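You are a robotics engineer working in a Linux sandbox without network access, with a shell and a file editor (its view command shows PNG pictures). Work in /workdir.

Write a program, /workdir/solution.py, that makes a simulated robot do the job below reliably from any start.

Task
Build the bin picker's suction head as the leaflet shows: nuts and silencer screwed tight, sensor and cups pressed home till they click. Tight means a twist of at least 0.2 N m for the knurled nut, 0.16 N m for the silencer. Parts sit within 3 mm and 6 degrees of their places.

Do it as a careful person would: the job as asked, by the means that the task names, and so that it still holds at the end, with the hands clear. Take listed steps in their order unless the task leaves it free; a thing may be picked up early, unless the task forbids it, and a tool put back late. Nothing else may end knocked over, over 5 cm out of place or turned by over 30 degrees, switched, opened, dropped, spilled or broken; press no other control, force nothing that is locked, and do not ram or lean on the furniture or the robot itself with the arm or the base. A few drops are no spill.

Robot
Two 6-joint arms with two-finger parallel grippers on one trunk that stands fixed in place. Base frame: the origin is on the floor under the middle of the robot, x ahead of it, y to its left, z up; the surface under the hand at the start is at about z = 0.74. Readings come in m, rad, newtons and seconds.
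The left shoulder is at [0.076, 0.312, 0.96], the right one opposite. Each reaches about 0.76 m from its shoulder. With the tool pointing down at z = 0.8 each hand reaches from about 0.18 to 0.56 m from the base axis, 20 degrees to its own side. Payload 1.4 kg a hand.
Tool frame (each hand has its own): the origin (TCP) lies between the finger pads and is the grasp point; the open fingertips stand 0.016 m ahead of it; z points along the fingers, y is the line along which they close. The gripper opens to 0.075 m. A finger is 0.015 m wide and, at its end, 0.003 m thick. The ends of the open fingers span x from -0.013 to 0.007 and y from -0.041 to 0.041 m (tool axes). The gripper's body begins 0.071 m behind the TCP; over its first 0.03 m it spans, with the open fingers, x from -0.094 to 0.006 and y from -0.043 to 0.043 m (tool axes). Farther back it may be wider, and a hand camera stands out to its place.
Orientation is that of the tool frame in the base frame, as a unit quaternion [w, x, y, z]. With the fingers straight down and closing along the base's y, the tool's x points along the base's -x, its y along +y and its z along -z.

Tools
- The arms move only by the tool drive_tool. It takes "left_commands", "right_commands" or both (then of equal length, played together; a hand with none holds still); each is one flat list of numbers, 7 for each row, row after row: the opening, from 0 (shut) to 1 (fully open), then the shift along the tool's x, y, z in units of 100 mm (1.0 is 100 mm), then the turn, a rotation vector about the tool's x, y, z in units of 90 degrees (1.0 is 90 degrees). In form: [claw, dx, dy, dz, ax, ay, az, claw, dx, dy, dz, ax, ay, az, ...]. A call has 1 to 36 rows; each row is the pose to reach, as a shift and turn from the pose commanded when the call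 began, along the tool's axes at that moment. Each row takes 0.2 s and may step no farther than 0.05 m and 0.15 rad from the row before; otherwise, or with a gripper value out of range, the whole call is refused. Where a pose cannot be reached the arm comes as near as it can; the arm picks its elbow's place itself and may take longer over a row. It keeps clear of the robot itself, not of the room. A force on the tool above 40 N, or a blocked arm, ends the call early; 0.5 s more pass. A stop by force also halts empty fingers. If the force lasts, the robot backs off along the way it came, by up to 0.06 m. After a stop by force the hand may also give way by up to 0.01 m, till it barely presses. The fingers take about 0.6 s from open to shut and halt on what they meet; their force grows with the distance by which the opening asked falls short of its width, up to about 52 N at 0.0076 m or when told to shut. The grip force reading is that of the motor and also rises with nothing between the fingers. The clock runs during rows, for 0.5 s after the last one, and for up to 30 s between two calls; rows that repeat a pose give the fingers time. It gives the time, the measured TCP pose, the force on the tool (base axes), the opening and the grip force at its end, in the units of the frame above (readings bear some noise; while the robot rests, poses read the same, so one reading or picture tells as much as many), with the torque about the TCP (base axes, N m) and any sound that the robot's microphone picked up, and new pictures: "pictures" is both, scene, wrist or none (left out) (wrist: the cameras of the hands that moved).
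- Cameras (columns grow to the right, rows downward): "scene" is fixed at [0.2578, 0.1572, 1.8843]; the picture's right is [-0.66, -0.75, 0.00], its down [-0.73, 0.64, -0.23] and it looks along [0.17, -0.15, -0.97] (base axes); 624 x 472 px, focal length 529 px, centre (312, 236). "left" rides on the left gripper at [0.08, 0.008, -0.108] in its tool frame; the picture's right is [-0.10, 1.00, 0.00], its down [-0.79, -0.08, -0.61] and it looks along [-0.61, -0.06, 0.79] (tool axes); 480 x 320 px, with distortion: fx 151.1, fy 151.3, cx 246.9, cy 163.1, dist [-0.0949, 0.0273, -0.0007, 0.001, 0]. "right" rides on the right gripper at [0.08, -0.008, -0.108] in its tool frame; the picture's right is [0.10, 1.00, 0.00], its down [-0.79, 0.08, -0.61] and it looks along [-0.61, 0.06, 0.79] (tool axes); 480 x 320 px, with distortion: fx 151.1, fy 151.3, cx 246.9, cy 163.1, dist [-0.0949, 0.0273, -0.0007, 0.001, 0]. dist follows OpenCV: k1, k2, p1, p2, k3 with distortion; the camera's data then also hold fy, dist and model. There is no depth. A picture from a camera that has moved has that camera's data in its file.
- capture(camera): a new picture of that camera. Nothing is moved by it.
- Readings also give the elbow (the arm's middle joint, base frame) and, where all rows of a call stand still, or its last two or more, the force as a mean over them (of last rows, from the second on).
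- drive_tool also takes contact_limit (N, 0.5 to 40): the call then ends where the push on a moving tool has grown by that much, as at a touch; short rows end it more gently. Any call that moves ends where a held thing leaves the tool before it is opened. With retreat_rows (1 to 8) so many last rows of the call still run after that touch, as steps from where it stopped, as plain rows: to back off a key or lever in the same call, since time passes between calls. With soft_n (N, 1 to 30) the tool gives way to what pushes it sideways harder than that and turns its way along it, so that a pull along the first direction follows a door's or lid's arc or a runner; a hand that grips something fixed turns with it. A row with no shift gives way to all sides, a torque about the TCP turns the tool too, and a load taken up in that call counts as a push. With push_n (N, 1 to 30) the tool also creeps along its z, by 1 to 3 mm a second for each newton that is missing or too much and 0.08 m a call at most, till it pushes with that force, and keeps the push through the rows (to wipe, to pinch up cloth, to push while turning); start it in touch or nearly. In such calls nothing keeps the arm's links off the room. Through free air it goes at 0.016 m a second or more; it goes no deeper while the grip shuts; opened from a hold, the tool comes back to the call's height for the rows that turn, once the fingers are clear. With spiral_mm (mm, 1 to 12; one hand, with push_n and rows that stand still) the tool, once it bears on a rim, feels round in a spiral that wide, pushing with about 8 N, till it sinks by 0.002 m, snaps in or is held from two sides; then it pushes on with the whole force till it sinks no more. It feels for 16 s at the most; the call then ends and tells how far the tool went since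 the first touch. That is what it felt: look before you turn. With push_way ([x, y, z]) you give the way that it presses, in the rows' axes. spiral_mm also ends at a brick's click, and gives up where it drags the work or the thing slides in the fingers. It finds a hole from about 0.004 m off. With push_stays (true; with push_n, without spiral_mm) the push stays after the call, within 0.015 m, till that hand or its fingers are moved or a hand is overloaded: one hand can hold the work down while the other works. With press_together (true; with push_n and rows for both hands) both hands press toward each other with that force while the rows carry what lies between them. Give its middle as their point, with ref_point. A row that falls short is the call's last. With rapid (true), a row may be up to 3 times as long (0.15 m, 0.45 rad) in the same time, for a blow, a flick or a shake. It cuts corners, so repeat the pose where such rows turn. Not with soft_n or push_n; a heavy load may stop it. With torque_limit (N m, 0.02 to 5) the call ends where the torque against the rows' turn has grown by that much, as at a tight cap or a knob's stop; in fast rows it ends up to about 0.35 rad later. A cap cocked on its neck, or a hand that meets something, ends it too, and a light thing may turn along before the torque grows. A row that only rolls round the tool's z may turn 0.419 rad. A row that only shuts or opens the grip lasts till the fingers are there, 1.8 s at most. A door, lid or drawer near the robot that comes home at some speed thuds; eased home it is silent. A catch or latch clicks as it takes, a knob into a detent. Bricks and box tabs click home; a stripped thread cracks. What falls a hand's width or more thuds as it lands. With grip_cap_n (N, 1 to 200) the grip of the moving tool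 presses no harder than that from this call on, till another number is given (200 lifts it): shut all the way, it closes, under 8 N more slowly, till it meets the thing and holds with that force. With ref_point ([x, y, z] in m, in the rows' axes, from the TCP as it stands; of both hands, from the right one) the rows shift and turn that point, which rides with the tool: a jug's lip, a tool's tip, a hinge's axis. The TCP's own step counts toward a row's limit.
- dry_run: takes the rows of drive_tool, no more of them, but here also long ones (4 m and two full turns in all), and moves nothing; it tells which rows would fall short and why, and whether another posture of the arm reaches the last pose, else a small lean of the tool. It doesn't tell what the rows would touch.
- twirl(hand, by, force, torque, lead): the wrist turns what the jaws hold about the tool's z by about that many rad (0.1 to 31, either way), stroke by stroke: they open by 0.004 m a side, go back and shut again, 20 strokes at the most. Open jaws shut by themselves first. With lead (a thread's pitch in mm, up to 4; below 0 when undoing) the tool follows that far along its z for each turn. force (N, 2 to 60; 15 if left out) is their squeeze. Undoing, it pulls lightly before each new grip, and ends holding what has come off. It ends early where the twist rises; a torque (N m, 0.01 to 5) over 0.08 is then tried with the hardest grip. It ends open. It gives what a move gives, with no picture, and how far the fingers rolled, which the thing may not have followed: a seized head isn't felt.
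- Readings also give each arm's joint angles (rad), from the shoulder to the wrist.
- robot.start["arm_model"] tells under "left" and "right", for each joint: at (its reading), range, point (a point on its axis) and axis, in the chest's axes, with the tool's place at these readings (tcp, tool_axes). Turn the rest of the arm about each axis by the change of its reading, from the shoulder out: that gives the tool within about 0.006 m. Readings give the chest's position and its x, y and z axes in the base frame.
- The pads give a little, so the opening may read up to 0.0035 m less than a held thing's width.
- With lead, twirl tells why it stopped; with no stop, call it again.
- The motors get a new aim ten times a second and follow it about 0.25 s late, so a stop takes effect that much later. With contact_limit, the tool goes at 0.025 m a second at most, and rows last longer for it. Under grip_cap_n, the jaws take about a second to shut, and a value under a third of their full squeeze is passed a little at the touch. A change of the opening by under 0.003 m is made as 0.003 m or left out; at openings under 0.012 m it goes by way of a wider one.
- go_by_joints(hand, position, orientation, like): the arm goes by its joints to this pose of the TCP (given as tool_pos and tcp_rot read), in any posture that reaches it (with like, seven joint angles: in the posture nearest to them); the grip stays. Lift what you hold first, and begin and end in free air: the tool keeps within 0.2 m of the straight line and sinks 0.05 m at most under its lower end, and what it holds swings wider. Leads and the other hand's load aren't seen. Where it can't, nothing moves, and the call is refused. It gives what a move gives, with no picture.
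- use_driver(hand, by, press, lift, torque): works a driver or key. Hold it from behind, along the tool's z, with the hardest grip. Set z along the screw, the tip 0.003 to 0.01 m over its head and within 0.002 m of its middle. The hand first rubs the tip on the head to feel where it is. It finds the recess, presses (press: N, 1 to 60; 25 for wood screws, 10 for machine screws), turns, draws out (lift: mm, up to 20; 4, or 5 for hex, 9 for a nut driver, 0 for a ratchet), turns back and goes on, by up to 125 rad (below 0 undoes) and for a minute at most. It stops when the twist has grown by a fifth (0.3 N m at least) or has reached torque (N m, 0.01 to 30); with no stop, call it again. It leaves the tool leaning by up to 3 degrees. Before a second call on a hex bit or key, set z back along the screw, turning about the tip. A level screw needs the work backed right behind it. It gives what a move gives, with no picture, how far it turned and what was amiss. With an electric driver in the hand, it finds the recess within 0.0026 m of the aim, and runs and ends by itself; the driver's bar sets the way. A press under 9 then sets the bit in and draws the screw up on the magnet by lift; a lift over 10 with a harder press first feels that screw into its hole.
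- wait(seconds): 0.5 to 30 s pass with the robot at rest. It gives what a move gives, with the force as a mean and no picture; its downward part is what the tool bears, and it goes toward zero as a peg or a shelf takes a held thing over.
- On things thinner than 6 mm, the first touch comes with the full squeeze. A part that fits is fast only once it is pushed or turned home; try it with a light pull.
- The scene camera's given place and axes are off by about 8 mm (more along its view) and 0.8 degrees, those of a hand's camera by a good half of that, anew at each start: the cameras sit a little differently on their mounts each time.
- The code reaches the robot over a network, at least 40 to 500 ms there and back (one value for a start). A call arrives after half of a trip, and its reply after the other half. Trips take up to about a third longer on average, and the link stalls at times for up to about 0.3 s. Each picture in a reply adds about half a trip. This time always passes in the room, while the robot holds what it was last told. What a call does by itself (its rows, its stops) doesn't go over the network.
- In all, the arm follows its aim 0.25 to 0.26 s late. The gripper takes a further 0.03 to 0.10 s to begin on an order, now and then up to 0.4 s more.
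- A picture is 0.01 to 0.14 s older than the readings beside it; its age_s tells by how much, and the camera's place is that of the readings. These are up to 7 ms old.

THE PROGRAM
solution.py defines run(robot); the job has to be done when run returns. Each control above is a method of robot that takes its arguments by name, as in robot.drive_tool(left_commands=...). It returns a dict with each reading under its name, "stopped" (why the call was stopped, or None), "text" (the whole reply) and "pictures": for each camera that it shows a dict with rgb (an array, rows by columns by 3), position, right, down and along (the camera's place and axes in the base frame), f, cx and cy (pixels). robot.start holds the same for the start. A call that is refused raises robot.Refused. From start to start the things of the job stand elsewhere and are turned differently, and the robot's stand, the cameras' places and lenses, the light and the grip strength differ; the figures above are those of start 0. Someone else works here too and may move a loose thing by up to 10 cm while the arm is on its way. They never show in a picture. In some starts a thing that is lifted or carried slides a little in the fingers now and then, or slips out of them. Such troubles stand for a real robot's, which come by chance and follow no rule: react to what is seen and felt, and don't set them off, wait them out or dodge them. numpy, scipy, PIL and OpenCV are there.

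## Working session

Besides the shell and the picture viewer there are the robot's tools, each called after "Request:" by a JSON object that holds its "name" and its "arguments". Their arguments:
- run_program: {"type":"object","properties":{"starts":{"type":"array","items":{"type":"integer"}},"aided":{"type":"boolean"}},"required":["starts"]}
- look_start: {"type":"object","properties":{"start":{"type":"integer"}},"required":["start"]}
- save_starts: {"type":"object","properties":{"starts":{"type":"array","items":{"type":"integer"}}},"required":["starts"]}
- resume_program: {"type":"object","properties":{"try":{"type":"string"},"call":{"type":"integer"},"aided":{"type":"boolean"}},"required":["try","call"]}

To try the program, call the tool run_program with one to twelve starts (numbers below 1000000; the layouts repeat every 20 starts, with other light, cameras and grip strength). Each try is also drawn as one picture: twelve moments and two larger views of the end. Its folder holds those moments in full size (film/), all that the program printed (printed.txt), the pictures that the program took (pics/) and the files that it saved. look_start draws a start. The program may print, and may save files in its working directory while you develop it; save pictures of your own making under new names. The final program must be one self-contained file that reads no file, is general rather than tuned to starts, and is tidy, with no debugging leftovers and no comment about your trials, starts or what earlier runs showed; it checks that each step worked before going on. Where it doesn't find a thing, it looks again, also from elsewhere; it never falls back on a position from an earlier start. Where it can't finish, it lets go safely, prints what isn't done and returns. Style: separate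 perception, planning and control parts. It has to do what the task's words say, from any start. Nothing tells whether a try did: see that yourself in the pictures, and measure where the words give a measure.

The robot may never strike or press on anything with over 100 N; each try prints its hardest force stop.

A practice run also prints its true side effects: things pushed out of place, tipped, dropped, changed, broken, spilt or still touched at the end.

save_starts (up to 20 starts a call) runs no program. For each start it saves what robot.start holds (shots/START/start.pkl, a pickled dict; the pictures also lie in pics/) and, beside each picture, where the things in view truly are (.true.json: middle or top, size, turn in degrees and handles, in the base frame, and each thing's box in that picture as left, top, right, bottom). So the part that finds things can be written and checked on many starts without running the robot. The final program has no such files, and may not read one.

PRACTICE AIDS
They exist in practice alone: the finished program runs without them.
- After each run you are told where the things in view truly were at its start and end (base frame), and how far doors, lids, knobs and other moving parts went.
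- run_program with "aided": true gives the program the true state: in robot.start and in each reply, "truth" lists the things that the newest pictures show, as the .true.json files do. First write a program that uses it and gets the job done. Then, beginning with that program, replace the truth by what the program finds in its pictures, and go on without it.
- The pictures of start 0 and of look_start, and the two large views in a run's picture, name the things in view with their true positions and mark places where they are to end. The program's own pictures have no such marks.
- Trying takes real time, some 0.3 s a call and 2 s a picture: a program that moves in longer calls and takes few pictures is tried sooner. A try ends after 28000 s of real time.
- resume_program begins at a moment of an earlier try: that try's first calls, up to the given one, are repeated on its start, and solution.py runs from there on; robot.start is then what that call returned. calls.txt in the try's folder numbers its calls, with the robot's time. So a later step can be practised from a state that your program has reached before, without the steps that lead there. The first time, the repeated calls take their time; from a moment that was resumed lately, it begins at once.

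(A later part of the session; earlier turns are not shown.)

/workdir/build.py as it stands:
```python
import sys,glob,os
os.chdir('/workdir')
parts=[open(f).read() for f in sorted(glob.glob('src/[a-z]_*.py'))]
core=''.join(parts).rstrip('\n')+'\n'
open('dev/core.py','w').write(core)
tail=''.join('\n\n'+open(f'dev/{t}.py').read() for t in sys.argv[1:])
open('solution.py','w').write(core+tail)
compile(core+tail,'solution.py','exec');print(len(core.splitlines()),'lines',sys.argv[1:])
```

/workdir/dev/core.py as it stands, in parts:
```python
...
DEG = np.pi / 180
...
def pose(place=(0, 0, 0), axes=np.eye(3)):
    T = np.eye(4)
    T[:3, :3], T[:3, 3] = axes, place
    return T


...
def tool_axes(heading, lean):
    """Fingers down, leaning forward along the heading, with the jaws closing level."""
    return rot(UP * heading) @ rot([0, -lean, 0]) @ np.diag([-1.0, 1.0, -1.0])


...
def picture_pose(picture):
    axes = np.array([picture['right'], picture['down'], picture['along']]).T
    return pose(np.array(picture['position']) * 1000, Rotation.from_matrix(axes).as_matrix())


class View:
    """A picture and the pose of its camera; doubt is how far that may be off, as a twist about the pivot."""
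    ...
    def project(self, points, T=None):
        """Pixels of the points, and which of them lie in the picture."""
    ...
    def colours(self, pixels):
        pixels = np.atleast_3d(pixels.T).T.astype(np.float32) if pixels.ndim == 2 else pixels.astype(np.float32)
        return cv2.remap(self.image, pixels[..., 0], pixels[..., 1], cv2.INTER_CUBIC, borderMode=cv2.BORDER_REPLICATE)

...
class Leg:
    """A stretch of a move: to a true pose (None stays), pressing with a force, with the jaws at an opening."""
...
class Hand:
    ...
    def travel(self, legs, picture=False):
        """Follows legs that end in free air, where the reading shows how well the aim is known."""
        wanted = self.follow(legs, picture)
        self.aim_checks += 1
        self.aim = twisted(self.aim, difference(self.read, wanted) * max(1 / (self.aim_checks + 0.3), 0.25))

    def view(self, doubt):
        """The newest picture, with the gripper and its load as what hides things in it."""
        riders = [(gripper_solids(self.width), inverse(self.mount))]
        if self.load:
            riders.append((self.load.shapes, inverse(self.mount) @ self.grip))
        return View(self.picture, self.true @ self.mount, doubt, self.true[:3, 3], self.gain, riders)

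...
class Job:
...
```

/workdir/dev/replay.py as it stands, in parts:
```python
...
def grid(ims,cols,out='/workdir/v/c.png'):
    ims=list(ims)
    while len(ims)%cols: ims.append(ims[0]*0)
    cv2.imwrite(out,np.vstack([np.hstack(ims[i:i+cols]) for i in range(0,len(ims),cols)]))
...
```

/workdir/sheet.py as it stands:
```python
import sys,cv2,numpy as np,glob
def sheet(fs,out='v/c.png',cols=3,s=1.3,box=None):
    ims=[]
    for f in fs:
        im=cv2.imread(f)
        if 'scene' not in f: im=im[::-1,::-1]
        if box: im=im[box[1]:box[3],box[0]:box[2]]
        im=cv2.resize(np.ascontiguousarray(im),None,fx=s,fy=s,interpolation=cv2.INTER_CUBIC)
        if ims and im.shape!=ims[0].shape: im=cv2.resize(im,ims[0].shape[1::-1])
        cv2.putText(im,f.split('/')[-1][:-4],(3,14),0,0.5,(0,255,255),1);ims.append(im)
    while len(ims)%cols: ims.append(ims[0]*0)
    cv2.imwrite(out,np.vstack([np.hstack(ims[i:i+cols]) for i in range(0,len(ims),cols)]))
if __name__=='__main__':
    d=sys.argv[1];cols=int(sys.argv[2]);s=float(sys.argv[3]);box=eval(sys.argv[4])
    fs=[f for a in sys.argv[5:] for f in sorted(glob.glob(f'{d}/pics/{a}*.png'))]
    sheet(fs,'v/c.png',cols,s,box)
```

Request:
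{"name": "run_program", "arguments": {"starts": [0,1,2,3,4,5,6,7,8,9], "aided": true}}

```text
start 0: the program ran to its end; ended at 18 s after 11 calls; force stops 0; side effects: none; picture: runs/016_start0/film.png
truly, at the start (base frame, m): filter cartridge middle [0.476, -0.18, 0.757], turned -90.0 degrees; filter cartridge middle [0.476, -0.264, 0.757], turned -90.0 degrees; filter cartridge middle [0.476, -0.306, 0.757], turned -90.0 degrees; filter cartridge middle [0.476, -0.39, 0.757], turned -90.0 degrees; ejector nozzle middle [0.476, -0.222, 0.764], turned -90.0 degrees; gasket middle [0.581, -0.305, 0.756], turned -90.0 degrees; cup plate middle [0.581, 0.405, 0.769], turned -90.0 degrees; knurled nut middle [0.474, 0.149, 0.748], turned -90.0 degrees; knurled nut middle [0.425, 0.202, 0.748], turned -63.0 degrees; silencer middle [0.431, -0.02, 0.758], turned -59.0 degrees; proximity sensor middle [0.476, -0.348, 0.766], turned -90.0 degrees; large suction cup middle [0.476, 0.478, 0.763], turned -90.0 degrees; small suction cup middle [0.476, 0.416, 0.763], turned -90.0 degrees; small suction cup middle [0.476, 0.292, 0.763], turned -90.0 degrees; large suction cup middle [0.476, 0.354, 0.763], turned -90.0 degrees
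truly, at the end (base frame, m): filter cartridge middle [0.476, -0.18, 0.757], turned -90.0 degrees; filter cartridge middle [0.476, -0.264, 0.757], turned -90.0 degrees; filter cartridge middle [0.476, -0.306, 0.757], turned -90.0 degrees; filter cartridge middle [0.476, -0.39, 0.757], turned -90.0 degrees; ejector nozzle middle [0.476, -0.222, 0.764], turned -90.0 degrees; gasket middle [0.581, -0.305, 0.756], turned -90.0 degrees; cup plate middle [0.581, 0.405, 0.769], turned -90.0 degrees; knurled nut middle [0.474, 0.149, 0.748], turned -90.0 degrees; knurled nut middle [0.425, 0.202, 0.748], turned -63.0 degrees; silencer middle [0.431, -0.02, 0.758], turned -59.0 degrees; proximity sensor middle [0.476, -0.348, 0.766], turned -90.0 degrees; large suction cup middle [0.476, 0.478, 0.763], turned -90.0 degrees; small suction cup middle [0.476, 0.416, 0.763], turned -90.0 degrees; small suction cup middle [0.476, 0.292, 0.763], turned -90.0 degrees; large suction cup middle [0.476, 0.354, 0.763], turned -90.0 degrees
[1] l exp w=75.0 F=[-0.2 -0.2 1.5] Mz=-0.05 off=[0.7 -0.7 -2.6] [0.3 0.5 -0.1]
[2] r exp w=75.0 F=[0.3 -0.6 0.0] Mz=0.00 off=[0.9 0.3 -1.9] [0.2 0.3 -0.1]
[7] l exp w=75.0 F=[-1.7 -0.3 -1.6] Mz=0.09 off=[1.8 2.0 0.0] [-0.2 -0.4 0.2]
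[11] r exp w=75.0 F=[0.4 -0.9 0.4] Mz=-0.01 off=[1.3 -2.7 -1.5] [0.1 0.1 -0.0]

start 1: the program ran to its end; ended at 19 s after 11 calls; force stops 0; side effects: none; picture: runs/016_start1/film.png
truly, at the start (base frame, m): filter cartridge middle [0.476, -0.18, 0.757], turned -90.0 degrees; filter cartridge middle [0.476, -0.264, 0.757], turned -90.0 degrees; filter cartridge middle [0.476, -0.306, 0.757], turned -90.0 degrees; filter cartridge middle [0.476, -0.39, 0.757], turned -90.0 degrees; ejector nozzle middle [0.476, -0.222, 0.764], turned -90.0 degrees; gasket middle [0.581, -0.305, 0.756], turned -90.0 degrees; cup plate middle [0.581, 0.405, 0.769], turned -90.0 degrees; knurled nut middle [0.405, 0.077, 0.748], turned -57.0 degrees; knurled nut middle [0.473, 0.224, 0.748], turned -53.0 degrees; silencer middle [0.372, -0.047, 0.758], turned -90.0 degrees; proximity sensor middle [0.476, -0.348, 0.766], turned -90.0 degrees; large suction cup middle [0.476, 0.478, 0.763], turned -90.0 degrees; small suction cup middle [0.476, 0.416, 0.763], turned -90.0 degrees; small suction cup middle [0.476, 0.292, 0.763], turned -90.0 degrees; large suction cup middle [0.476, 0.354, 0.763], turned -90.0 degrees
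truly, at the end (base frame, m): filter cartridge middle [0.476, -0.18, 0.757], turned -90.0 degrees; filter cartridge middle [0.476, -0.264, 0.757], turned -90.0 degrees; filter cartridge middle [0.476, -0.306, 0.757], turned -90.0 degrees; filter cartridge middle [0.476, -0.39, 0.757], turned -90.0 degrees; ejector nozzle middle [0.476, -0.222, 0.764], turned -90.0 degrees; gasket middle [0.581, -0.305, 0.756], turned -90.0 degrees; cup plate middle [0.581, 0.405, 0.769], turned -90.0 degrees; knurled nut middle [0.405, 0.077, 0.748], turned -57.0 degrees; knurled nut middle [0.473, 0.224, 0.748], turned -53.0 degrees; silencer middle [0.372, -0.047, 0.758], turned -90.0 degrees; proximity sensor middle [0.476, -0.348, 0.766], turned -90.0 degrees; large suction cup middle [0.476, 0.478, 0.763], turned -90.0 degrees; small suction cup middle [0.476, 0.416, 0.763], turned -90.0 degrees; small suction cup middle [0.476, 0.292, 0.763], turned -90.0 degrees; large suction cup middle [0.476, 0.354, 0.763], turned -90.0 degrees
[1] l exp w=75.1 F=[-1.5 -1.9 -0.4] Mz=-0.02 off=[1.7 2.4 -2.8] [0.2 -0.1 0.0]
[2] r exp w=75.1 F=[-0.7 -0.1 0.8] Mz=0.03 off=[0.7 0.9 -0.4] [0.4 0.3 0.1]
[7] l exp w=75.1 F=[-1.3 -0.6 -1.1] Mz=0.02 off=[-0.8 -0.8 0.0] [-0.1 0.3 -0.0]
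[11] r exp w=75.1 F=[-1.9 1.1 -1.0] Mz=0.01 off=[-0.6 -1.8 -0.2] [0.1 -0.1 -0.0]

start 2: the program ran to its end; ended at 22 s after 11 calls; force stops 0; side effects: none; picture: runs/016_start2/film.png
truly, at the start (base frame, m): filter cartridge middle [0.476, -0.18, 0.757], turned -90.0 degrees; filter cartridge middle [0.476, -0.264, 0.757], turned -90.0 degrees; filter cartridge middle [0.476, -0.306, 0.757], turned -90.0 degrees; filter cartridge middle [0.476, -0.39, 0.757], turned -90.0 degrees; ejector nozzle middle [0.476, -0.222, 0.764], turned -90.0 degrees; gasket middle [0.581, -0.305, 0.756], turned -90.0 degrees; cup plate middle [0.581, 0.405, 0.769], turned -90.0 degrees; knurled nut middle [0.438, 0.041, 0.748], turned -125.0 degrees; knurled nut middle [0.501, 0.127, 0.748], turned -125.0 degrees; silencer middle [0.492, -0.056, 0.758], turned -105.0 degrees; proximity sensor middle [0.476, -0.348, 0.766], turned -90.0 degrees; large suction cup middle [0.476, 0.478, 0.763], turned -90.0 degrees; small suction cup middle [0.476, 0.416, 0.763], turned -90.0 degrees; small suction cup middle [0.476, 0.292, 0.763], turned -90.0 degrees; large suction cup middle [0.476, 0.354, 0.763], turned -90.0 degrees
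truly, at the end (base frame, m): filter cartridge middle [0.476, -0.18, 0.757], turned -90.0 degrees; filter cartridge middle [0.476, -0.264, 0.757], turned -90.0 degrees; filter cartridge middle [0.476, -0.306, 0.757], turned -90.0 degrees; filter cartridge middle [0.476, -0.39, 0.757], turned -90.0 degrees; ejector nozzle middle [0.476, -0.222, 0.764], turned -90.0 degrees; gasket middle [0.581, -0.305, 0.756], turned -90.0 degrees; cup plate middle [0.581, 0.405, 0.769], turned -90.0 degrees; knurled nut middle [0.438, 0.041, 0.748], turned -125.0 degrees; knurled nut middle [0.501, 0.127, 0.748], turned -125.0 degrees; silencer middle [0.492, -0.056, 0.758], turned -105.0 degrees; proximity sensor middle [0.476, -0.348, 0.766], turned -90.0 degrees; small suction cup middle [0.476, 0.416, 0.763], turned -90.0 degrees; small suction cup middle [0.476, 0.292, 0.763], turned -90.0 degrees; large suction cup middle [0.476, 0.354, 0.763], turned -90.0 degrees
[1] l exp w=75.1 F=[-2.5 -0.9 -1.2] Mz=0.03 off=[-0.1 2.9 -3.0] [0.2 -0.2 -0.1]
[2] r exp w=75.1 F=[1.1 -1.4 1.2] Mz=0.00 off=[-0.9 1.9 0.3] [0.4 0.5 0.2]
[7] l exp w=75.1 F=[-2.0 -2.0 -1.1] Mz=0.00 off=[-2.1 -0.1 -1.1] [-0.3 0.2 0.1]
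[11] r exp w=75.1 F=[-5.7 2.2 -2.3] Mz=0.01 off=[-1.4 1.0 -2.8] [0.1 0.1 -0.2]

start 3: the program ran to its end; ended at 20 s after 11 calls; force stops 0; side effects: none; picture: runs/016_start3/film.png
truly, at the start (base frame, m): filter cartridge middle [0.476, -0.18, 0.757], turned -90.0 degrees; filter cartridge middle [0.476, -0.264, 0.757], turned -90.0 degrees; filter cartridge middle [0.476, -0.306, 0.757], turned -90.0 degrees; filter cartridge middle [0.476, -0.39, 0.757], turned -90.0 degrees; ejector nozzle middle [0.476, -0.222, 0.764], turned -90.0 degrees; gasket middle [0.581, -0.305, 0.756], turned -90.0 degrees; cup plate middle [0.581, 0.405, 0.769], turned -90.0 degrees; knurled nut middle [0.497, 0.025, 0.748], turned -95.0 degrees; knurled nut middle [0.429, 0.217, 0.748], turned -124.0 degrees; silencer middle [0.499, -0.111, 0.758], turned -87.0 degrees; proximity sensor middle [0.476, -0.348, 0.766], turned -90.0 degrees; large suction cup middle [0.476, 0.478, 0.763], turned -90.0 degrees; small suction cup middle [0.476, 0.416, 0.763], turned -90.0 degrees; small suction cup middle [0.476, 0.292, 0.763], turned -90.0 degrees; large suction cup middle [0.476, 0.354, 0.763], turned -90.0 degrees
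truly, at the end (base frame, m): filter cartridge middle [0.476, -0.18, 0.757], turned -90.0 degrees; filter cartridge middle [0.476, -0.264, 0.757], turned -90.0 degrees; filter cartridge middle [0.476, -0.306, 0.757], turned -90.0 degrees; filter cartridge middle [0.476, -0.39, 0.757], turned -90.0 degrees; ejector nozzle middle [0.476, -0.222, 0.764], turned -90.0 degrees; gasket middle [0.581, -0.305, 0.756], turned -90.0 degrees; cup plate middle [0.581, 0.405, 0.769], turned -90.0 degrees; knurled nut middle [0.497, 0.025, 0.748], turned -95.0 degrees; knurled nut middle [0.429, 0.217, 0.748], turned -124.0 degrees; silencer middle [0.499, -0.111, 0.758], turned -87.0 degrees; proximity sensor middle [0.476, -0.348, 0.766], turned -90.0 degrees; large suction cup middle [0.476, 0.478, 0.763], turned -90.0 degrees; small suction cup middle [0.476, 0.416, 0.763], turned -90.0 degrees; small suction cup middle [0.476, 0.292, 0.763], turned -90.0 degrees; large suction cup middle [0.476, 0.354, 0.763], turned -90.0 degrees
[1] l exp w=74.9 F=[1.3 0.5 0.6] Mz=-0.02 off=[-1.1 -1.0 -3.7] [0.0 0.7 -0.3]
[2] r exp w=74.9 F=[-0.2 0.5 1.1] Mz=0.04 off=[2.3 -2.4 -2.7] [0.3 0.3 0.3]
[7] l exp w=74.9 F=[-2.2 -0.7 -1.2] Mz=0.02 off=[0.4 2.4 -2.1] [-0.3 -0.1 0.4]
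[11] r exp w=74.9 F=[-5.9 3.1 -2.1] Mz=0.05 off=[-3.2 0.2 4.4] [-0.0 -0.1 -0.1]

start 4: the program ran to its end; ended at 18 s after 11 calls; force stops 0; side effects: none; picture: runs/016_start4/film.png
truly, at the start (base frame, m): filter cartridge middle [0.476, -0.18, 0.757], turned -90.0 degrees; filter cartridge middle [0.476, -0.264, 0.757], turned -90.0 degrees; filter cartridge middle [0.476, -0.306, 0.757], turned -90.0 degrees; filter cartridge middle [0.476, -0.391, 0.757], turned -93.0 degrees; ejector nozzle middle [0.476, -0.222, 0.764], turned -90.0 degrees; gasket middle [0.581, -0.305, 0.756], turned -90.0 degrees; cup plate middle [0.581, 0.405, 0.769], turned -90.0 degrees; knurled nut middle [0.457, 0.08, 0.748], turned -65.0 degrees; knurled nut middle [0.43, 0.186, 0.748], turned -112.0 degrees; silencer middle [0.503, -0.053, 0.758], turned -94.0 degrees; proximity sensor middle [0.476, -0.348, 0.766], turned -90.0 degrees; large suction cup middle [0.476, 0.478, 0.763], turned -90.0 degrees; small suction cup middle [0.476, 0.416, 0.763], turned -90.0 degrees; small suction cup middle [0.476, 0.292, 0.763], turned -90.0 degrees; large suction cup middle [0.476, 0.354, 0.763], turned -90.0 degrees
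truly, at the end (base frame, m): filter cartridge middle [0.476, -0.18, 0.757], turned -90.0 degrees; filter cartridge middle [0.476, -0.264, 0.757], turned -90.0 degrees; filter cartridge middle [0.476, -0.306, 0.757], turned -90.0 degrees; filter cartridge middle [0.476, -0.391, 0.757], turned -93.0 degrees; ejector nozzle middle [0.476, -0.222, 0.764], turned -90.0 degrees; gasket middle [0.581, -0.305, 0.756], turned -90.0 degrees; cup plate middle [0.581, 0.405, 0.769], turned -90.0 degrees; knurled nut middle [0.457, 0.08, 0.748], turned -65.0 degrees; knurled nut middle [0.43, 0.186, 0.748], turned -112.0 degrees; silencer middle [0.503, -0.053, 0.758], turned -94.0 degrees; proximity sensor middle [0.476, -0.348, 0.766], turned -90.0 degrees; large suction cup middle [0.476, 0.478, 0.763], turned -90.0 degrees; small suction cup middle [0.476, 0.416, 0.763], turned -90.0 degrees; small suction cup middle [0.476, 0.292, 0.763], turned -90.0 degrees; large suction cup middle [0.476, 0.354, 0.763], turned -90.0 degrees
[1] l exp w=74.9 F=[-3.7 -0.1 -1.0] Mz=-0.03 off=[1.2 1.5 -0.6] [0.3 0.5 -0.2]
[2] r exp w=74.9 F=[-1.8 0.2 0.1] Mz=0.02 off=[-2.8 3.1 -3.5] [0.1 0.3 0.1]
[7] l exp w=74.9 F=[-3.6 -1.7 -1.9] Mz=0.05 off=[-1.4 0.8 -1.6] [-0.4 -0.3 0.3]
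[11] r exp w=74.9 F=[-2.4 0.9 -1.0] Mz=0.01 off=[1.8 -4.4 -0.8] [-0.0 0.1 -0.1]

start 5: the program ran to its end; ended at 20 s after 11 calls; force stops 0; side effects: none; picture: runs/016_start5/film.png
truly, at the start (base frame, m): filter cartridge middle [0.476, -0.18, 0.757], turned -90.0 degrees; filter cartridge middle [0.476, -0.264, 0.757], turned -90.0 degrees; filter cartridge middle [0.476, -0.306, 0.757], turned -90.0 degrees; filter cartridge middle [0.476, -0.39, 0.757], turned -90.0 degrees; ejector nozzle middle [0.476, -0.222, 0.764], turned -90.0 degrees; gasket middle [0.581, -0.305, 0.756], turned -90.0 degrees; cup plate middle [0.581, 0.405, 0.769], turned -90.0 degrees; knurled nut middle [0.416, 0.11, 0.748], turned -90.0 degrees; knurled nut middle [0.608, 0.207, 0.748], turned -110.0 degrees; silencer middle [0.61, -0.136, 0.758], turned -76.0 degrees; proximity sensor middle [0.476, -0.348, 0.766], turned -90.0 degrees; large suction cup middle [0.476, 0.478, 0.763], turned -90.0 degrees; small suction cup middle [0.476, 0.416, 0.763], turned -90.0 degrees; small suction cup middle [0.476, 0.292, 0.763], turned -90.0 degrees; large suction cup middle [0.476, 0.354, 0.763], turned -90.0 degrees
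truly, at the end (base frame, m): filter cartridge middle [0.476, -0.18, 0.757], turned -90.0 degrees; filter cartridge middle [0.476, -0.264, 0.757], turned -90.0 degrees; filter cartridge middle [0.476, -0.306, 0.757], turned -90.0 degrees; filter cartridge middle [0.476, -0.39, 0.757], turned -90.0 degrees; ejector nozzle middle [0.476, -0.222, 0.764], turned -90.0 degrees; gasket middle [0.581, -0.305, 0.756], turned -90.0 degrees; cup plate middle [0.581, 0.405, 0.769], turned -90.0 degrees; knurled nut middle [0.416, 0.11, 0.748], turned -90.0 degrees; knurled nut middle [0.608, 0.207, 0.748], turned -110.0 degrees; silencer middle [0.61, -0.136, 0.758], turned -76.0 degrees; proximity sensor middle [0.476, -0.348, 0.766], turned -90.0 degrees; large suction cup middle [0.476, 0.478, 0.763], turned -90.0 degrees; small suction cup middle [0.476, 0.416, 0.763], turned -90.0 degrees; small suction cup middle [0.476, 0.292, 0.763], turned -90.0 degrees; large suction cup middle [0.476, 0.354, 0.763], turned -90.0 degrees
[1] l exp w=74.9 F=[-1.3 -0.3 0.3] Mz=-0.03 off=[-0.3 1.2 -3.0] [0.0 0.2 0.1]
[2] r exp w=74.9 F=[-5.0 1.1 -1.3] Mz=0.08 off=[-0.3 2.2 -1.8] [0.1 0.2 -0.1]
[7] l exp w=74.9 F=[-0.1 -0.8 -0.6] Mz=0.06 off=[3.3 -1.5 1.4] [-0.1 0.1 0.0]
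[11] r exp w=74.9 F=[-1.4 1.5 -1.2] Mz=-0.04 off=[-1.4 -1.0 -1.7] [-0.2 -0.0 -0.0]

start 6: the program ran to its end; ended at 23 s after 11 calls; force stops 0; side effects: none; picture: runs/016_start6/film.png
truly, at the start (base frame, m): filter cartridge middle [0.476, -0.18, 0.757], turned -90.0 degrees; filter cartridge middle [0.475, -0.265, 0.757], turned -87.0 degrees; filter cartridge middle [0.476, -0.306, 0.757], turned -90.0 degrees; filter cartridge middle [0.476, -0.39, 0.757], turned -90.0 degrees; ejector nozzle middle [0.476, -0.222, 0.764], turned -90.0 degrees; gasket middle [0.581, -0.305, 0.756], turned -90.0 degrees; cup plate middle [0.581, 0.405, 0.769], turned -90.0 degrees; knurled nut middle [0.451, 0.041, 0.748], turned -56.0 degrees; knurled nut middle [0.5, 0.148, 0.748], turned -81.0 degrees; silencer middle [0.347, 0.009, 0.758], turned -109.0 degrees; proximity sensor middle [0.476, -0.348, 0.766], turned -90.0 degrees; large suction cup middle [0.476, 0.478, 0.763], turned -90.0 degrees; small suction cup middle [0.476, 0.416, 0.763], turned -90.0 degrees; small suction cup middle [0.476, 0.292, 0.763], turned -90.0 degrees; large suction cup middle [0.476, 0.354, 0.763], turned -90.0 degrees
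truly, at the end (base frame, m): filter cartridge middle [0.476, -0.18, 0.757], turned -90.0 degrees; filter cartridge middle [0.475, -0.265, 0.757], turned -87.0 degrees; filter cartridge middle [0.476, -0.306, 0.757], turned -90.0 degrees; filter cartridge middle [0.476, -0.39, 0.757], turned -90.0 degrees; ejector nozzle middle [0.476, -0.222, 0.764], turned -90.0 degrees; gasket middle [0.581, -0.305, 0.756], turned -90.0 degrees; cup plate middle [0.581, 0.405, 0.769], turned -90.0 degrees; knurled nut middle [0.451, 0.041, 0.748], turned -56.0 degrees; knurled nut middle [0.5, 0.148, 0.748], turned -81.0 degrees; silencer middle [0.347, 0.009, 0.758], turned -109.0 degrees; proximity sensor middle [0.476, -0.348, 0.766], turned -90.0 degrees; small suction cup middle [0.476, 0.416, 0.763], turned -90.0 degrees; small suction cup middle [0.476, 0.292, 0.763], turned -90.0 degrees; large suction cup middle [0.476, 0.354, 0.763], turned -90.0 degrees
[1] l exp w=75.0 F=[-1.5 -0.7 -0.9] Mz=0.06 off=[1.0 2.0 -0.8] [0.1 -0.0 0.3]
[2] r exp w=75.0 F=[-0.1 -0.6 0.5] Mz=-0.01 off=[1.3 1.4 -3.5] [0.1 0.2 0.1]
[7] l exp w=75.0 F=[-1.3 -0.4 -0.2] Mz=0.02 off=[-0.0 0.8 -1.6] [-0.1 0.1 0.2]
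[11] r exp w=75.0 F=[-1.8 0.6 -1.0] Mz=-0.05 off=[-0.6 -0.6 1.7] [0.1 0.1 -0.1]

start 7: the program ran to its end; ended at 21 s after 11 calls; force stops 0; side effects: none; picture: runs/016_start7/film.png
truly, at the start (base frame, m): filter cartridge middle [0.476, -0.18, 0.757], turned -90.0 degrees; filter cartridge middle [0.476, -0.264, 0.757], turned -90.0 degrees; filter cartridge middle [0.476, -0.306, 0.757], turned -90.0 degrees; filter cartridge middle [0.476, -0.39, 0.757], turned -90.0 degrees; ejector nozzle middle [0.476, -0.222, 0.764], turned -90.0 degrees; gasket middle [0.581, -0.305, 0.756], turned -90.0 degrees; cup plate middle [0.581, 0.405, 0.769], turned -90.0 degrees; knurled nut middle [0.461, 0.092, 0.748], turned -106.0 degrees; knurled nut middle [0.526, 0.186, 0.748], turned -82.0 degrees; silencer middle [0.428, -0.113, 0.758], turned -94.0 degrees; proximity sensor middle [0.476, -0.348, 0.766], turned -90.0 degrees; large suction cup middle [0.476, 0.478, 0.763], turned -90.0 degrees; small suction cup middle [0.476, 0.416, 0.763], turned -90.0 degrees; small suction cup middle [0.476, 0.292, 0.763], turned -90.0 degrees; large suction cup middle [0.476, 0.354, 0.763], turned -90.0 degrees
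truly, at the end (base frame, m): filter cartridge middle [0.476, -0.18, 0.757], turned -90.0 degrees; filter cartridge middle [0.476, -0.264, 0.757], turned -90.0 degrees; filter cartridge middle [0.476, -0.306, 0.757], turned -90.0 degrees; filter cartridge middle [0.476, -0.39, 0.757], turned -90.0 degrees; ejector nozzle middle [0.476, -0.222, 0.764], turned -90.0 degrees; gasket middle [0.581, -0.305, 0.756], turned -90.0 degrees; cup plate middle [0.581, 0.405, 0.769], turned -90.0 degrees; knurled nut middle [0.461, 0.092, 0.748], turned -106.0 degrees; knurled nut middle [0.526, 0.186, 0.748], turned -82.0 degrees; silencer middle [0.428, -0.113, 0.758], turned -94.0 degrees; proximity sensor middle [0.476, -0.348, 0.766], turned -90.0 degrees; large suction cup middle [0.476, 0.478, 0.763], turned -90.0 degrees; small suction cup middle [0.476, 0.416, 0.763], turned -90.0 degrees; small suction cup middle [0.476, 0.292, 0.763], turned -90.0 degrees; large suction cup middle [0.476, 0.354, 0.763], turned -90.0 degrees
[1] l exp w=75.1 F=[1.1 1.2 1.5] Mz=-0.05 off=[0.5 -0.9 -3.9] [-0.1 -0.3 0.0]
[2] r exp w=75.1 F=[-2.2 1.2 0.8] Mz=-0.06 off=[2.7 -2.6 0.2] [-0.0 -0.0 -0.2]
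[7] l exp w=75.1 F=[-3.1 -0.3 -1.9] Mz=-0.06 off=[2.9 2.8 -1.7] [-0.1 0.3 -0.0]
[11] r exp w=75.1 F=[-1.4 1.3 -1.6] Mz=-0.02 off=[-1.6 -2.2 -2.6] [-0.3 -0.1 -0.1]

start 8: the program ran to its end; ended at 18 s after 11 calls; force stops 0; side effects: none; picture: runs/016_start8/film.png
truly, at the start (base frame, m): filter cartridge middle [0.476, -0.18, 0.757], turned -90.0 degrees; filter cartridge middle [0.476, -0.264, 0.757], turned -90.0 degrees; filter cartridge middle [0.476, -0.306, 0.757], turned -90.0 degrees; filter cartridge middle [0.476, -0.39, 0.757], turned -90.0 degrees; ejector nozzle middle [0.476, -0.222, 0.764], turned -90.0 degrees; gasket middle [0.585, -0.306, 0.756], turned -90.0 degrees; cup plate middle [0.581, 0.405, 0.769], turned -90.0 degrees; knurled nut middle [0.395, 0.089, 0.748], turned -62.0 degrees; knurled nut middle [0.477, 0.095, 0.748], turned -121.0 degrees; silencer middle [0.419, -0.017, 0.758], turned -109.0 degrees; proximity sensor middle [0.476, -0.348, 0.766], turned -90.0 degrees; large suction cup middle [0.476, 0.478, 0.763], turned -90.0 degrees; small suction cup middle [0.476, 0.416, 0.763], turned -90.0 degrees; small suction cup middle [0.476, 0.292, 0.763], turned -90.0 degrees; large suction cup middle [0.476, 0.354, 0.763], turned -90.0 degrees
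truly, at the end (base frame, m): filter cartridge middle [0.476, -0.18, 0.757], turned -90.0 degrees; filter cartridge middle [0.476, -0.264, 0.757], turned -90.0 degrees; filter cartridge middle [0.476, -0.306, 0.757], turned -90.0 degrees; filter cartridge middle [0.476, -0.39, 0.757], turned -90.0 degrees; ejector nozzle middle [0.476, -0.222, 0.764], turned -90.0 degrees; gasket middle [0.585, -0.306, 0.756], turned -90.0 degrees; cup plate middle [0.581, 0.405, 0.769], turned -90.0 degrees; knurled nut middle [0.395, 0.089, 0.748], turned -62.0 degrees; knurled nut middle [0.477, 0.095, 0.748], turned -121.0 degrees; silencer middle [0.419, -0.017, 0.758], turned -109.0 degrees; proximity sensor middle [0.476, -0.348, 0.766], turned -90.0 degrees; large suction cup middle [0.476, 0.478, 0.763], turned -90.0 degrees; small suction cup middle [0.476, 0.416, 0.763], turned -90.0 degrees; small suction cup middle [0.476, 0.292, 0.763], turned -90.0 degrees; large suction cup middle [0.476, 0.354, 0.763], turned -90.0 degrees
[1] l exp w=75.0 F=[-5.8 -1.5 -3.3] Mz=-0.03 off=[1.3 2.3 0.1] [0.1 -0.1 -0.2]
[2] r exp w=75.0 F=[-0.9 0.1 1.2] Mz=-0.01 off=[2.0 0.4 -2.5] [0.2 0.3 -0.0]
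[7] l exp w=75.0 F=[-1.9 -1.0 -0.5] Mz=0.02 off=[0.6 0.6 -2.1] [0.1 0.1 0.3]
[11] r exp w=75.0 F=[-0.6 -0.4 0.1] Mz=0.02 off=[-0.7 -1.5 -0.2] [0.1 -0.1 -0.3]

start 9: the program ran to its end; ended at 20 s after 11 calls; force stops 0; side effects: none; picture: runs/016_start9/film.png
truly, at the start (base frame, m): filter cartridge middle [0.476, -0.18, 0.757], turned -90.0 degrees; filter cartridge middle [0.476, -0.264, 0.757], turned -90.0 degrees; filter cartridge middle [0.476, -0.306, 0.757], turned -90.0 degrees; filter cartridge middle [0.476, -0.39, 0.757], turned -90.0 degrees; ejector nozzle middle [0.476, -0.222, 0.764], turned -90.0 degrees; gasket middle [0.581, -0.305, 0.756], turned -90.0 degrees; cup plate middle [0.581, 0.405, 0.769], turned -90.0 degrees; knurled nut middle [0.493, 0.021, 0.748], turned -53.0 degrees; knurled nut middle [0.51, 0.213, 0.748], turned -99.0 degrees; silencer middle [0.383, -0.015, 0.758], turned -112.0 degrees; proximity sensor middle [0.476, -0.348, 0.766], turned -90.0 degrees; large suction cup middle [0.476, 0.478, 0.763], turned -90.0 degrees; small suction cup middle [0.476, 0.416, 0.763], turned -90.0 degrees; small suction cup middle [0.476, 0.292, 0.763], turned -90.0 degrees; large suction cup middle [0.476, 0.354, 0.763], turned -90.0 degrees
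truly, at the end (base frame, m): filter cartridge middle [0.476, -0.18, 0.757], turned -90.0 degrees; filter cartridge middle [0.476, -0.264, 0.757], turned -90.0 degrees; filter cartridge middle [0.476, -0.306, 0.757], turned -90.0 degrees; filter cartridge middle [0.476, -0.39, 0.757], turned -90.0 degrees; ejector nozzle middle [0.476, -0.222, 0.764], turned -90.0 degrees; gasket middle [0.581, -0.305, 0.756], turned -90.0 degrees; cup plate middle [0.581, 0.405, 0.769], turned -90.0 degrees; knurled nut middle [0.493, 0.021, 0.748], turned -53.0 degrees; knurled nut middle [0.51, 0.213, 0.748], turned -99.0 degrees; silencer middle [0.383, -0.015, 0.758], turned -112.0 degrees; proximity sensor middle [0.476, -0.348, 0.766], turned -90.0 degrees; large suction cup middle [0.476, 0.478, 0.763], turned -90.0 degrees; small suction cup middle [0.476, 0.416, 0.763], turned -90.0 degrees; small suction cup middle [0.476, 0.292, 0.763], turned -90.0 degrees; large suction cup middle [0.476, 0.354, 0.763], turned -90.0 degrees
[1] l exp w=75.0 F=[0.0 -0.1 1.8] Mz=-0.03 off=[-2.9 0.4 -2.1] [0.1 0.3 0.0]
[2] r exp w=75.0 F=[1.9 -1.5 1.5] Mz=0.05 off=[0.1 -0.1 -4.2] [0.2 0.3 -0.0]
[7] l exp w=75.0 F=[-0.4 -0.2 -0.6] Mz=0.01 off=[3.1 0.3 0.8] [-0.2 0.1 -0.0]
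[11] r exp w=75.0 F=[-0.6 0.9 -1.0] Mz=-0.01 off=[2.2 1.6 0.9] [-0.0 -0.0 -0.1]
```

```bash
cd /workdir && ls runs/016_start5/pics/*.png && python3 -c "
import glob,sys
sys.path.insert(0,'.')
from sheet import sheet
fs=sorted(glob.glob('runs/016_start5/pics/*.png'))
fs=[f for f in fs if 'scene' not in f and '000' not in f]
sheet(fs,'v/c.png',3,1.25)"
```

```text
runs/016_start5/pics/000_left.png
runs/016_start5/pics/000_right.png
runs/016_start5/pics/000_scene.png
runs/016_start5/pics/003_scene.png
runs/016_start5/pics/004_left.png
runs/016_start5/pics/005_left.png
runs/016_start5/pics/006_left.png
runs/016_start5/pics/009_right.png
runs/016_start5/pics/010_right.png
runs/016_start5/pics/012_right.png
```

View /workdir/v/c.png

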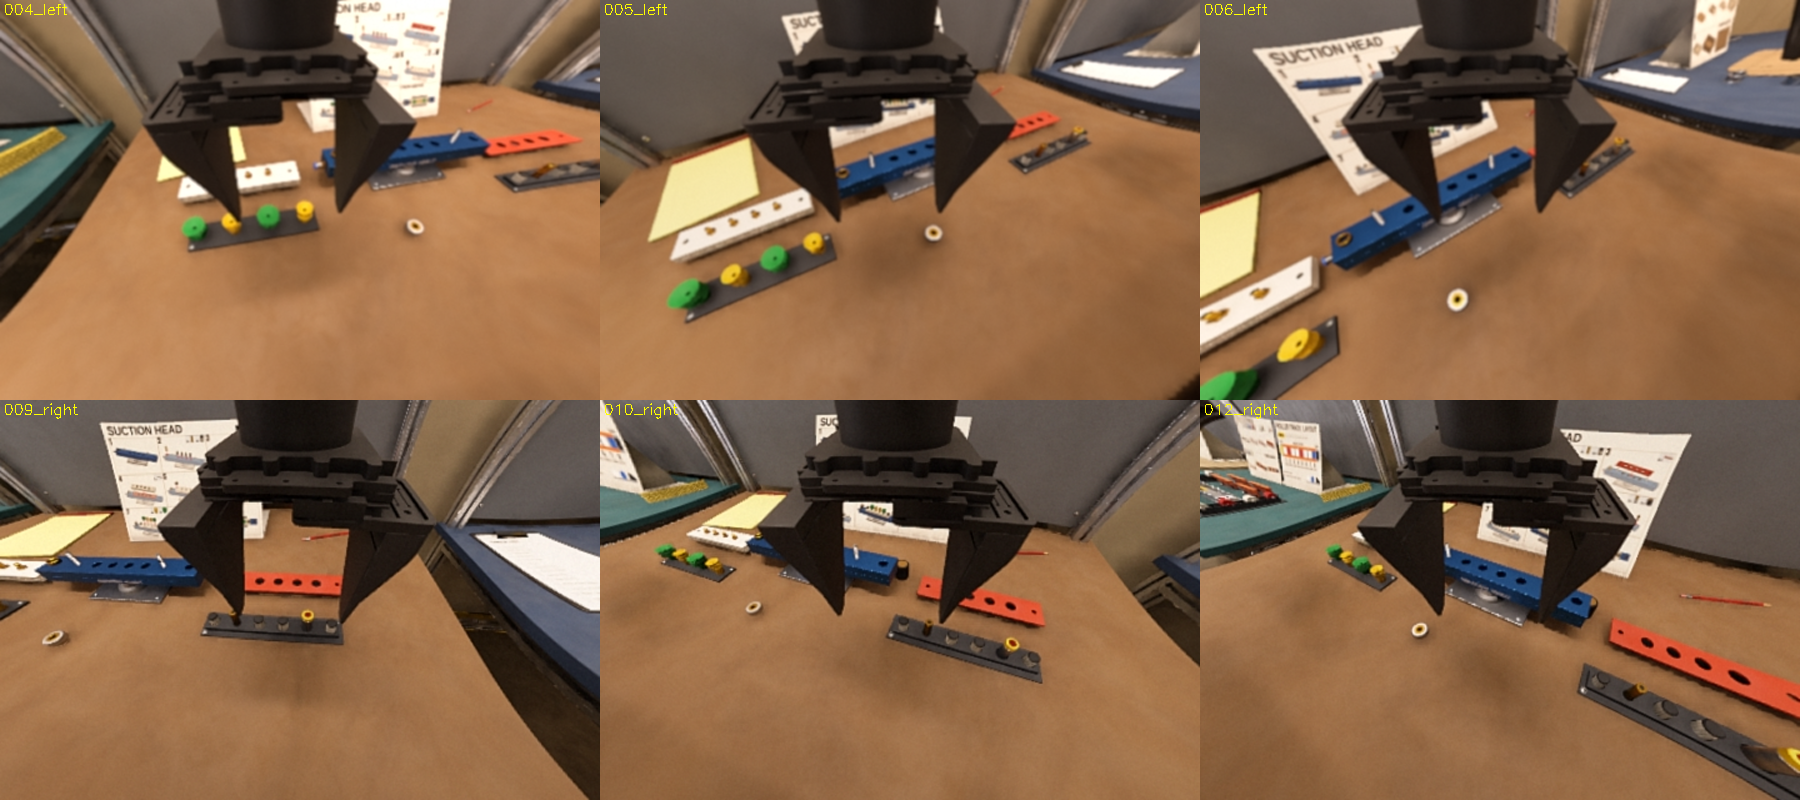

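```bash
cd /workdir && cat > dev/s1.py <<'E'
from replay import *
import json
def ortho(view,z,box=(300,760,-560,560),step=2):
    xs,ys=np.arange(box[1],box[0],-step),np.arange(box[3],box[2],-step)
    P=np.stack(np.broadcast_arrays(xs[:,None],ys[None,:],z),-1).reshape(-1,3).astype(float)
    px,ok=view.project(P);return view.colours(px.reshape(len(xs),len(ys),2))*ok.reshape(len(xs),len(ys),1),ok.reshape(len(xs),len(ys))
ims=[]
for s in range(20):
    st=pickle.load(open(f'/workdir/shots/{s}/start.pkl','rb'));out=[]
    for c in('scene','left','right'):
        p=st['pictures'][c];v=View(p,picture_pose(p));o,ok=ortho(v,740,(330,620,-500,500),5);out.append(np.median(o[ok],0))
    print(s,*[f'{m.round()} {m/m[1]}' for m in out])
    p=st['pictures']['scene'];ims.append(np.clip(ortho(View(p,picture_pose(p)),760,step=2.5)[0],0,255).astype(np.uint8)[...,::-1])
grid(ims,4)
E
cd dev && python3 s1.py
```

```text
0 [124.00 90.00 54.00] [1.38 1.00 0.61] [125.00 86.00 53.00] [1.47 1.00 0.62] [141.00 100.00 60.00] [1.41 1.00 0.60]
1 [129.00 97.00 62.00] [1.33 1.00 0.64] [179.00 122.00 77.00] [1.46 1.00 0.63] [134.00 92.00 59.00] [1.46 1.00 0.64]
2 [168.00 120.00 81.00] [1.40 1.00 0.68] [167.00 120.00 80.00] [1.40 1.00 0.67] [155.00 108.00 73.00] [1.44 1.00 0.67]
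3 [155.00 110.00 74.00] [1.41 1.00 0.67] [129.00 91.00 61.00] [1.42 1.00 0.67] [140.00 98.00 62.00] [1.43 1.00 0.64]
4 [148.00 109.00 69.00] [1.36 1.00 0.64] [132.00 89.00 56.00] [1.47 1.00 0.63] [158.00 112.00 73.00] [1.41 1.00 0.66]
5 [164.00 117.00 78.00] [1.39 1.00 0.67] [177.00 123.00 78.00] [1.44 1.00 0.64] [173.00 120.00 81.00] [1.44 1.00 0.67]
6 [137.00 97.00 60.00] [1.41 1.00 0.62] [130.00 86.00 51.00] [1.51 1.00 0.59] [148.00 105.00 65.00] [1.41 1.00 0.62]
7 [121.00 93.00 58.00] [1.31 1.00 0.63] [140.00 99.00 60.00] [1.42 1.00 0.61] [144.00 102.00 63.00] [1.41 1.00 0.61]
8 [136.00 99.00 66.00] [1.37 1.00 0.67] [143.00 101.00 66.00] [1.41 1.00 0.65] [118.00 81.00 53.00] [1.47 1.00 0.65]
9 [174.00 134.00 101.00] [1.30 1.00 0.76] [170.00 133.00 99.00] [1.27 1.00 0.74] [148.00 115.00 91.00] [1.29 1.00 0.79]
10 [127.00 92.00 58.00] [1.38 1.00 0.63] [127.00 91.00 57.00] [1.40 1.00 0.63] [118.00 86.00 54.00] [1.37 1.00 0.64]
11 [145.00 110.00 70.00] [1.32 1.00 0.64] [145.00 106.00 68.00] [1.37 1.00 0.64] [146.00 105.00 70.00] [1.39 1.00 0.66]
12 [139.00 104.00 68.00] [1.34 1.00 0.65] [163.00 114.00 69.00] [1.43 1.00 0.61] [140.00 101.00 66.00] [1.39 1.00 0.65]
13 [155.00 107.00 65.00] [1.46 1.00 0.61] [156.00 108.00 65.00] [1.45 1.00 0.60] [138.00 103.00 67.00] [1.34 1.00 0.65]
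14 [130.00 95.00 65.00] [1.37 1.00 0.69] [143.00 103.00 72.00] [1.39 1.00 0.69] [130.00 95.00 64.00] [1.37 1.00 0.68]
15 [145.00 114.00 81.00] [1.27 1.00 0.71] [161.00 124.00 86.00] [1.29 1.00 0.69] [148.00 114.00 78.00] [1.31 1.00 0.69]
16 [127.00 93.00 62.00] [1.37 1.00 0.67] [153.00 103.00 67.00] [1.48 1.00 0.65] [155.00 115.00 77.00] [1.35 1.00 0.67]
17 [120.00 86.00 55.00] [1.40 1.00 0.64] [139.00 99.00 63.00] [1.40 1.00 0.64] [134.00 99.00 64.00] [1.36 1.00 0.65]
18 [128.00 93.00 65.00] [1.38 1.00 0.70] [154.00 117.00 81.00] [1.32 1.00 0.70] [126.00 89.00 64.00] [1.42 1.00 0.72]
19 [165.00 117.00 75.00] [1.41 1.00 0.65] [154.00 109.00 69.00] [1.42 1.00 0.63] [153.00 110.00 74.00] [1.39 1.00 0.67]
```

View /workdir/v/c.png

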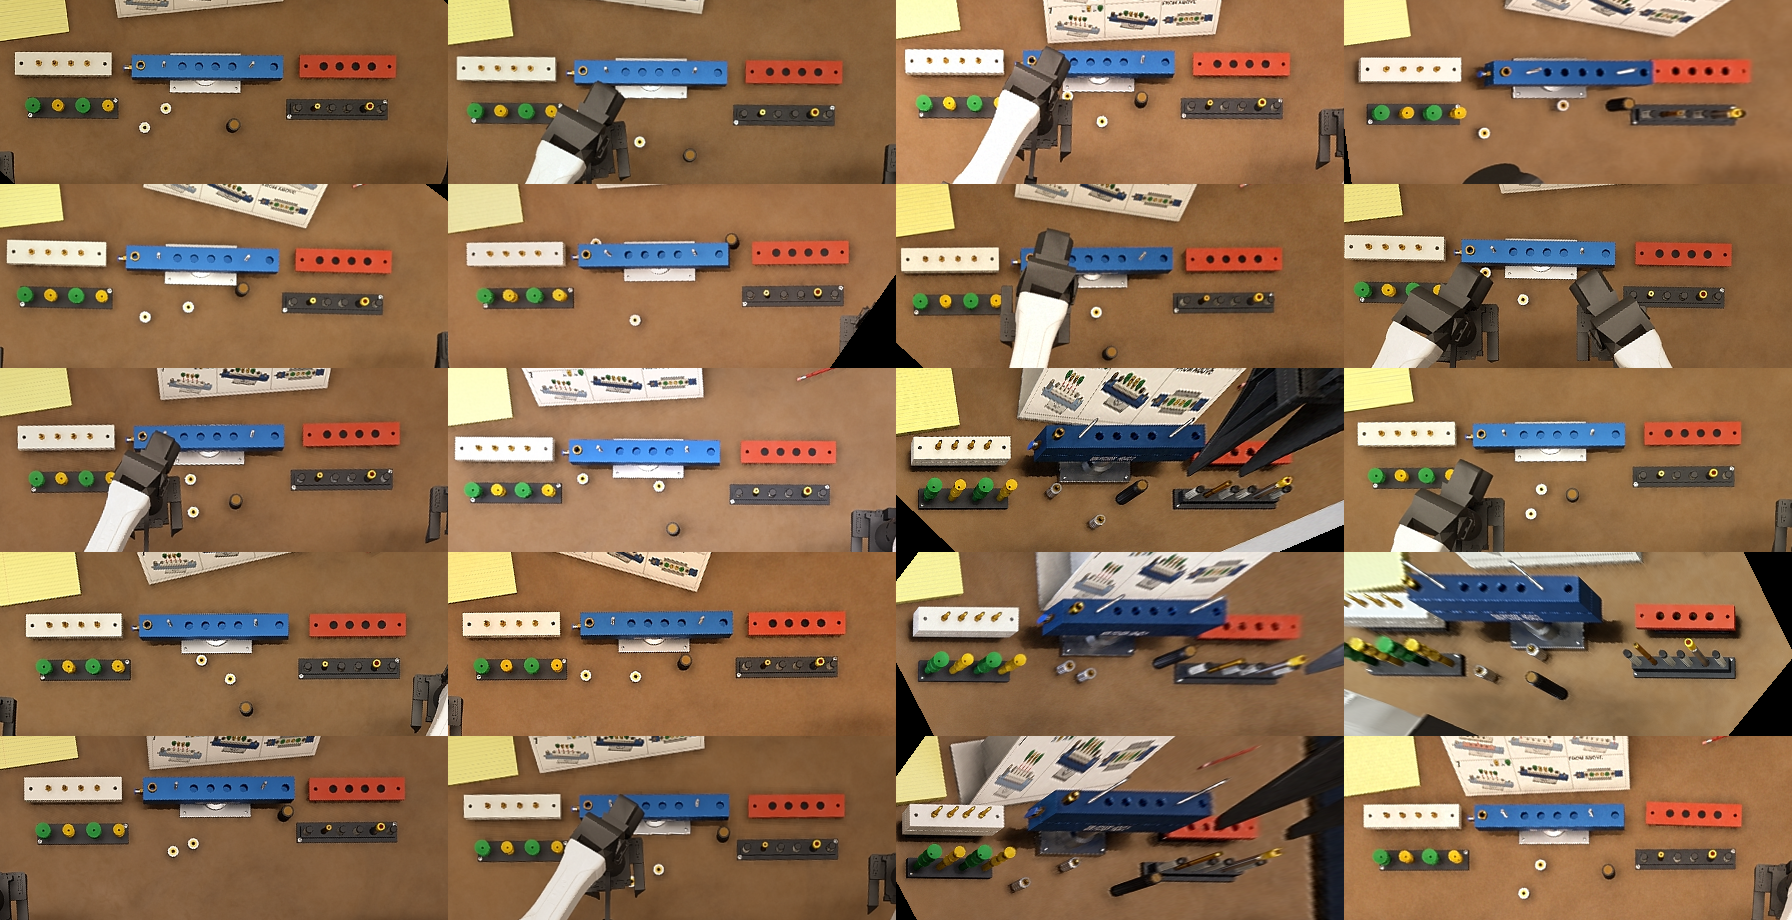

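```bash
cd /workdir && cat > dev/x13.py <<'E'
def exp(robot):
    import io,contextlib
    job=Job(robot)
    with contextlib.redirect_stdout(io.StringIO()):
      for h,s in((job.left,1),(job.right,-1)):
        h.travel([Leg(pose((340,420*s,960),tool_axes(10*DEG*s,10*DEG)),opening=75,rest=1)],False)
      robot.capture(camera='scene')
      for h,s in((job.left,1),(job.right,-1)):
        for p,hd,ln in(((435,100,950),-20,18),((450,320,950),0,18),((545,300,950),-25,25)):
            h.travel([Leg(pose((p[0],p[1]*s,p[2]),tool_axes(hd*DEG*s,ln*DEG)),opening=75,rest=1)],True)
        h.travel([Leg(pose((340,420*s,960),tool_axes(10*DEG*s,10*DEG)),rest=1)],False)
E
python3 build.py devlib x13
```

```text
1031 lines ['devlib', 'x13']
```

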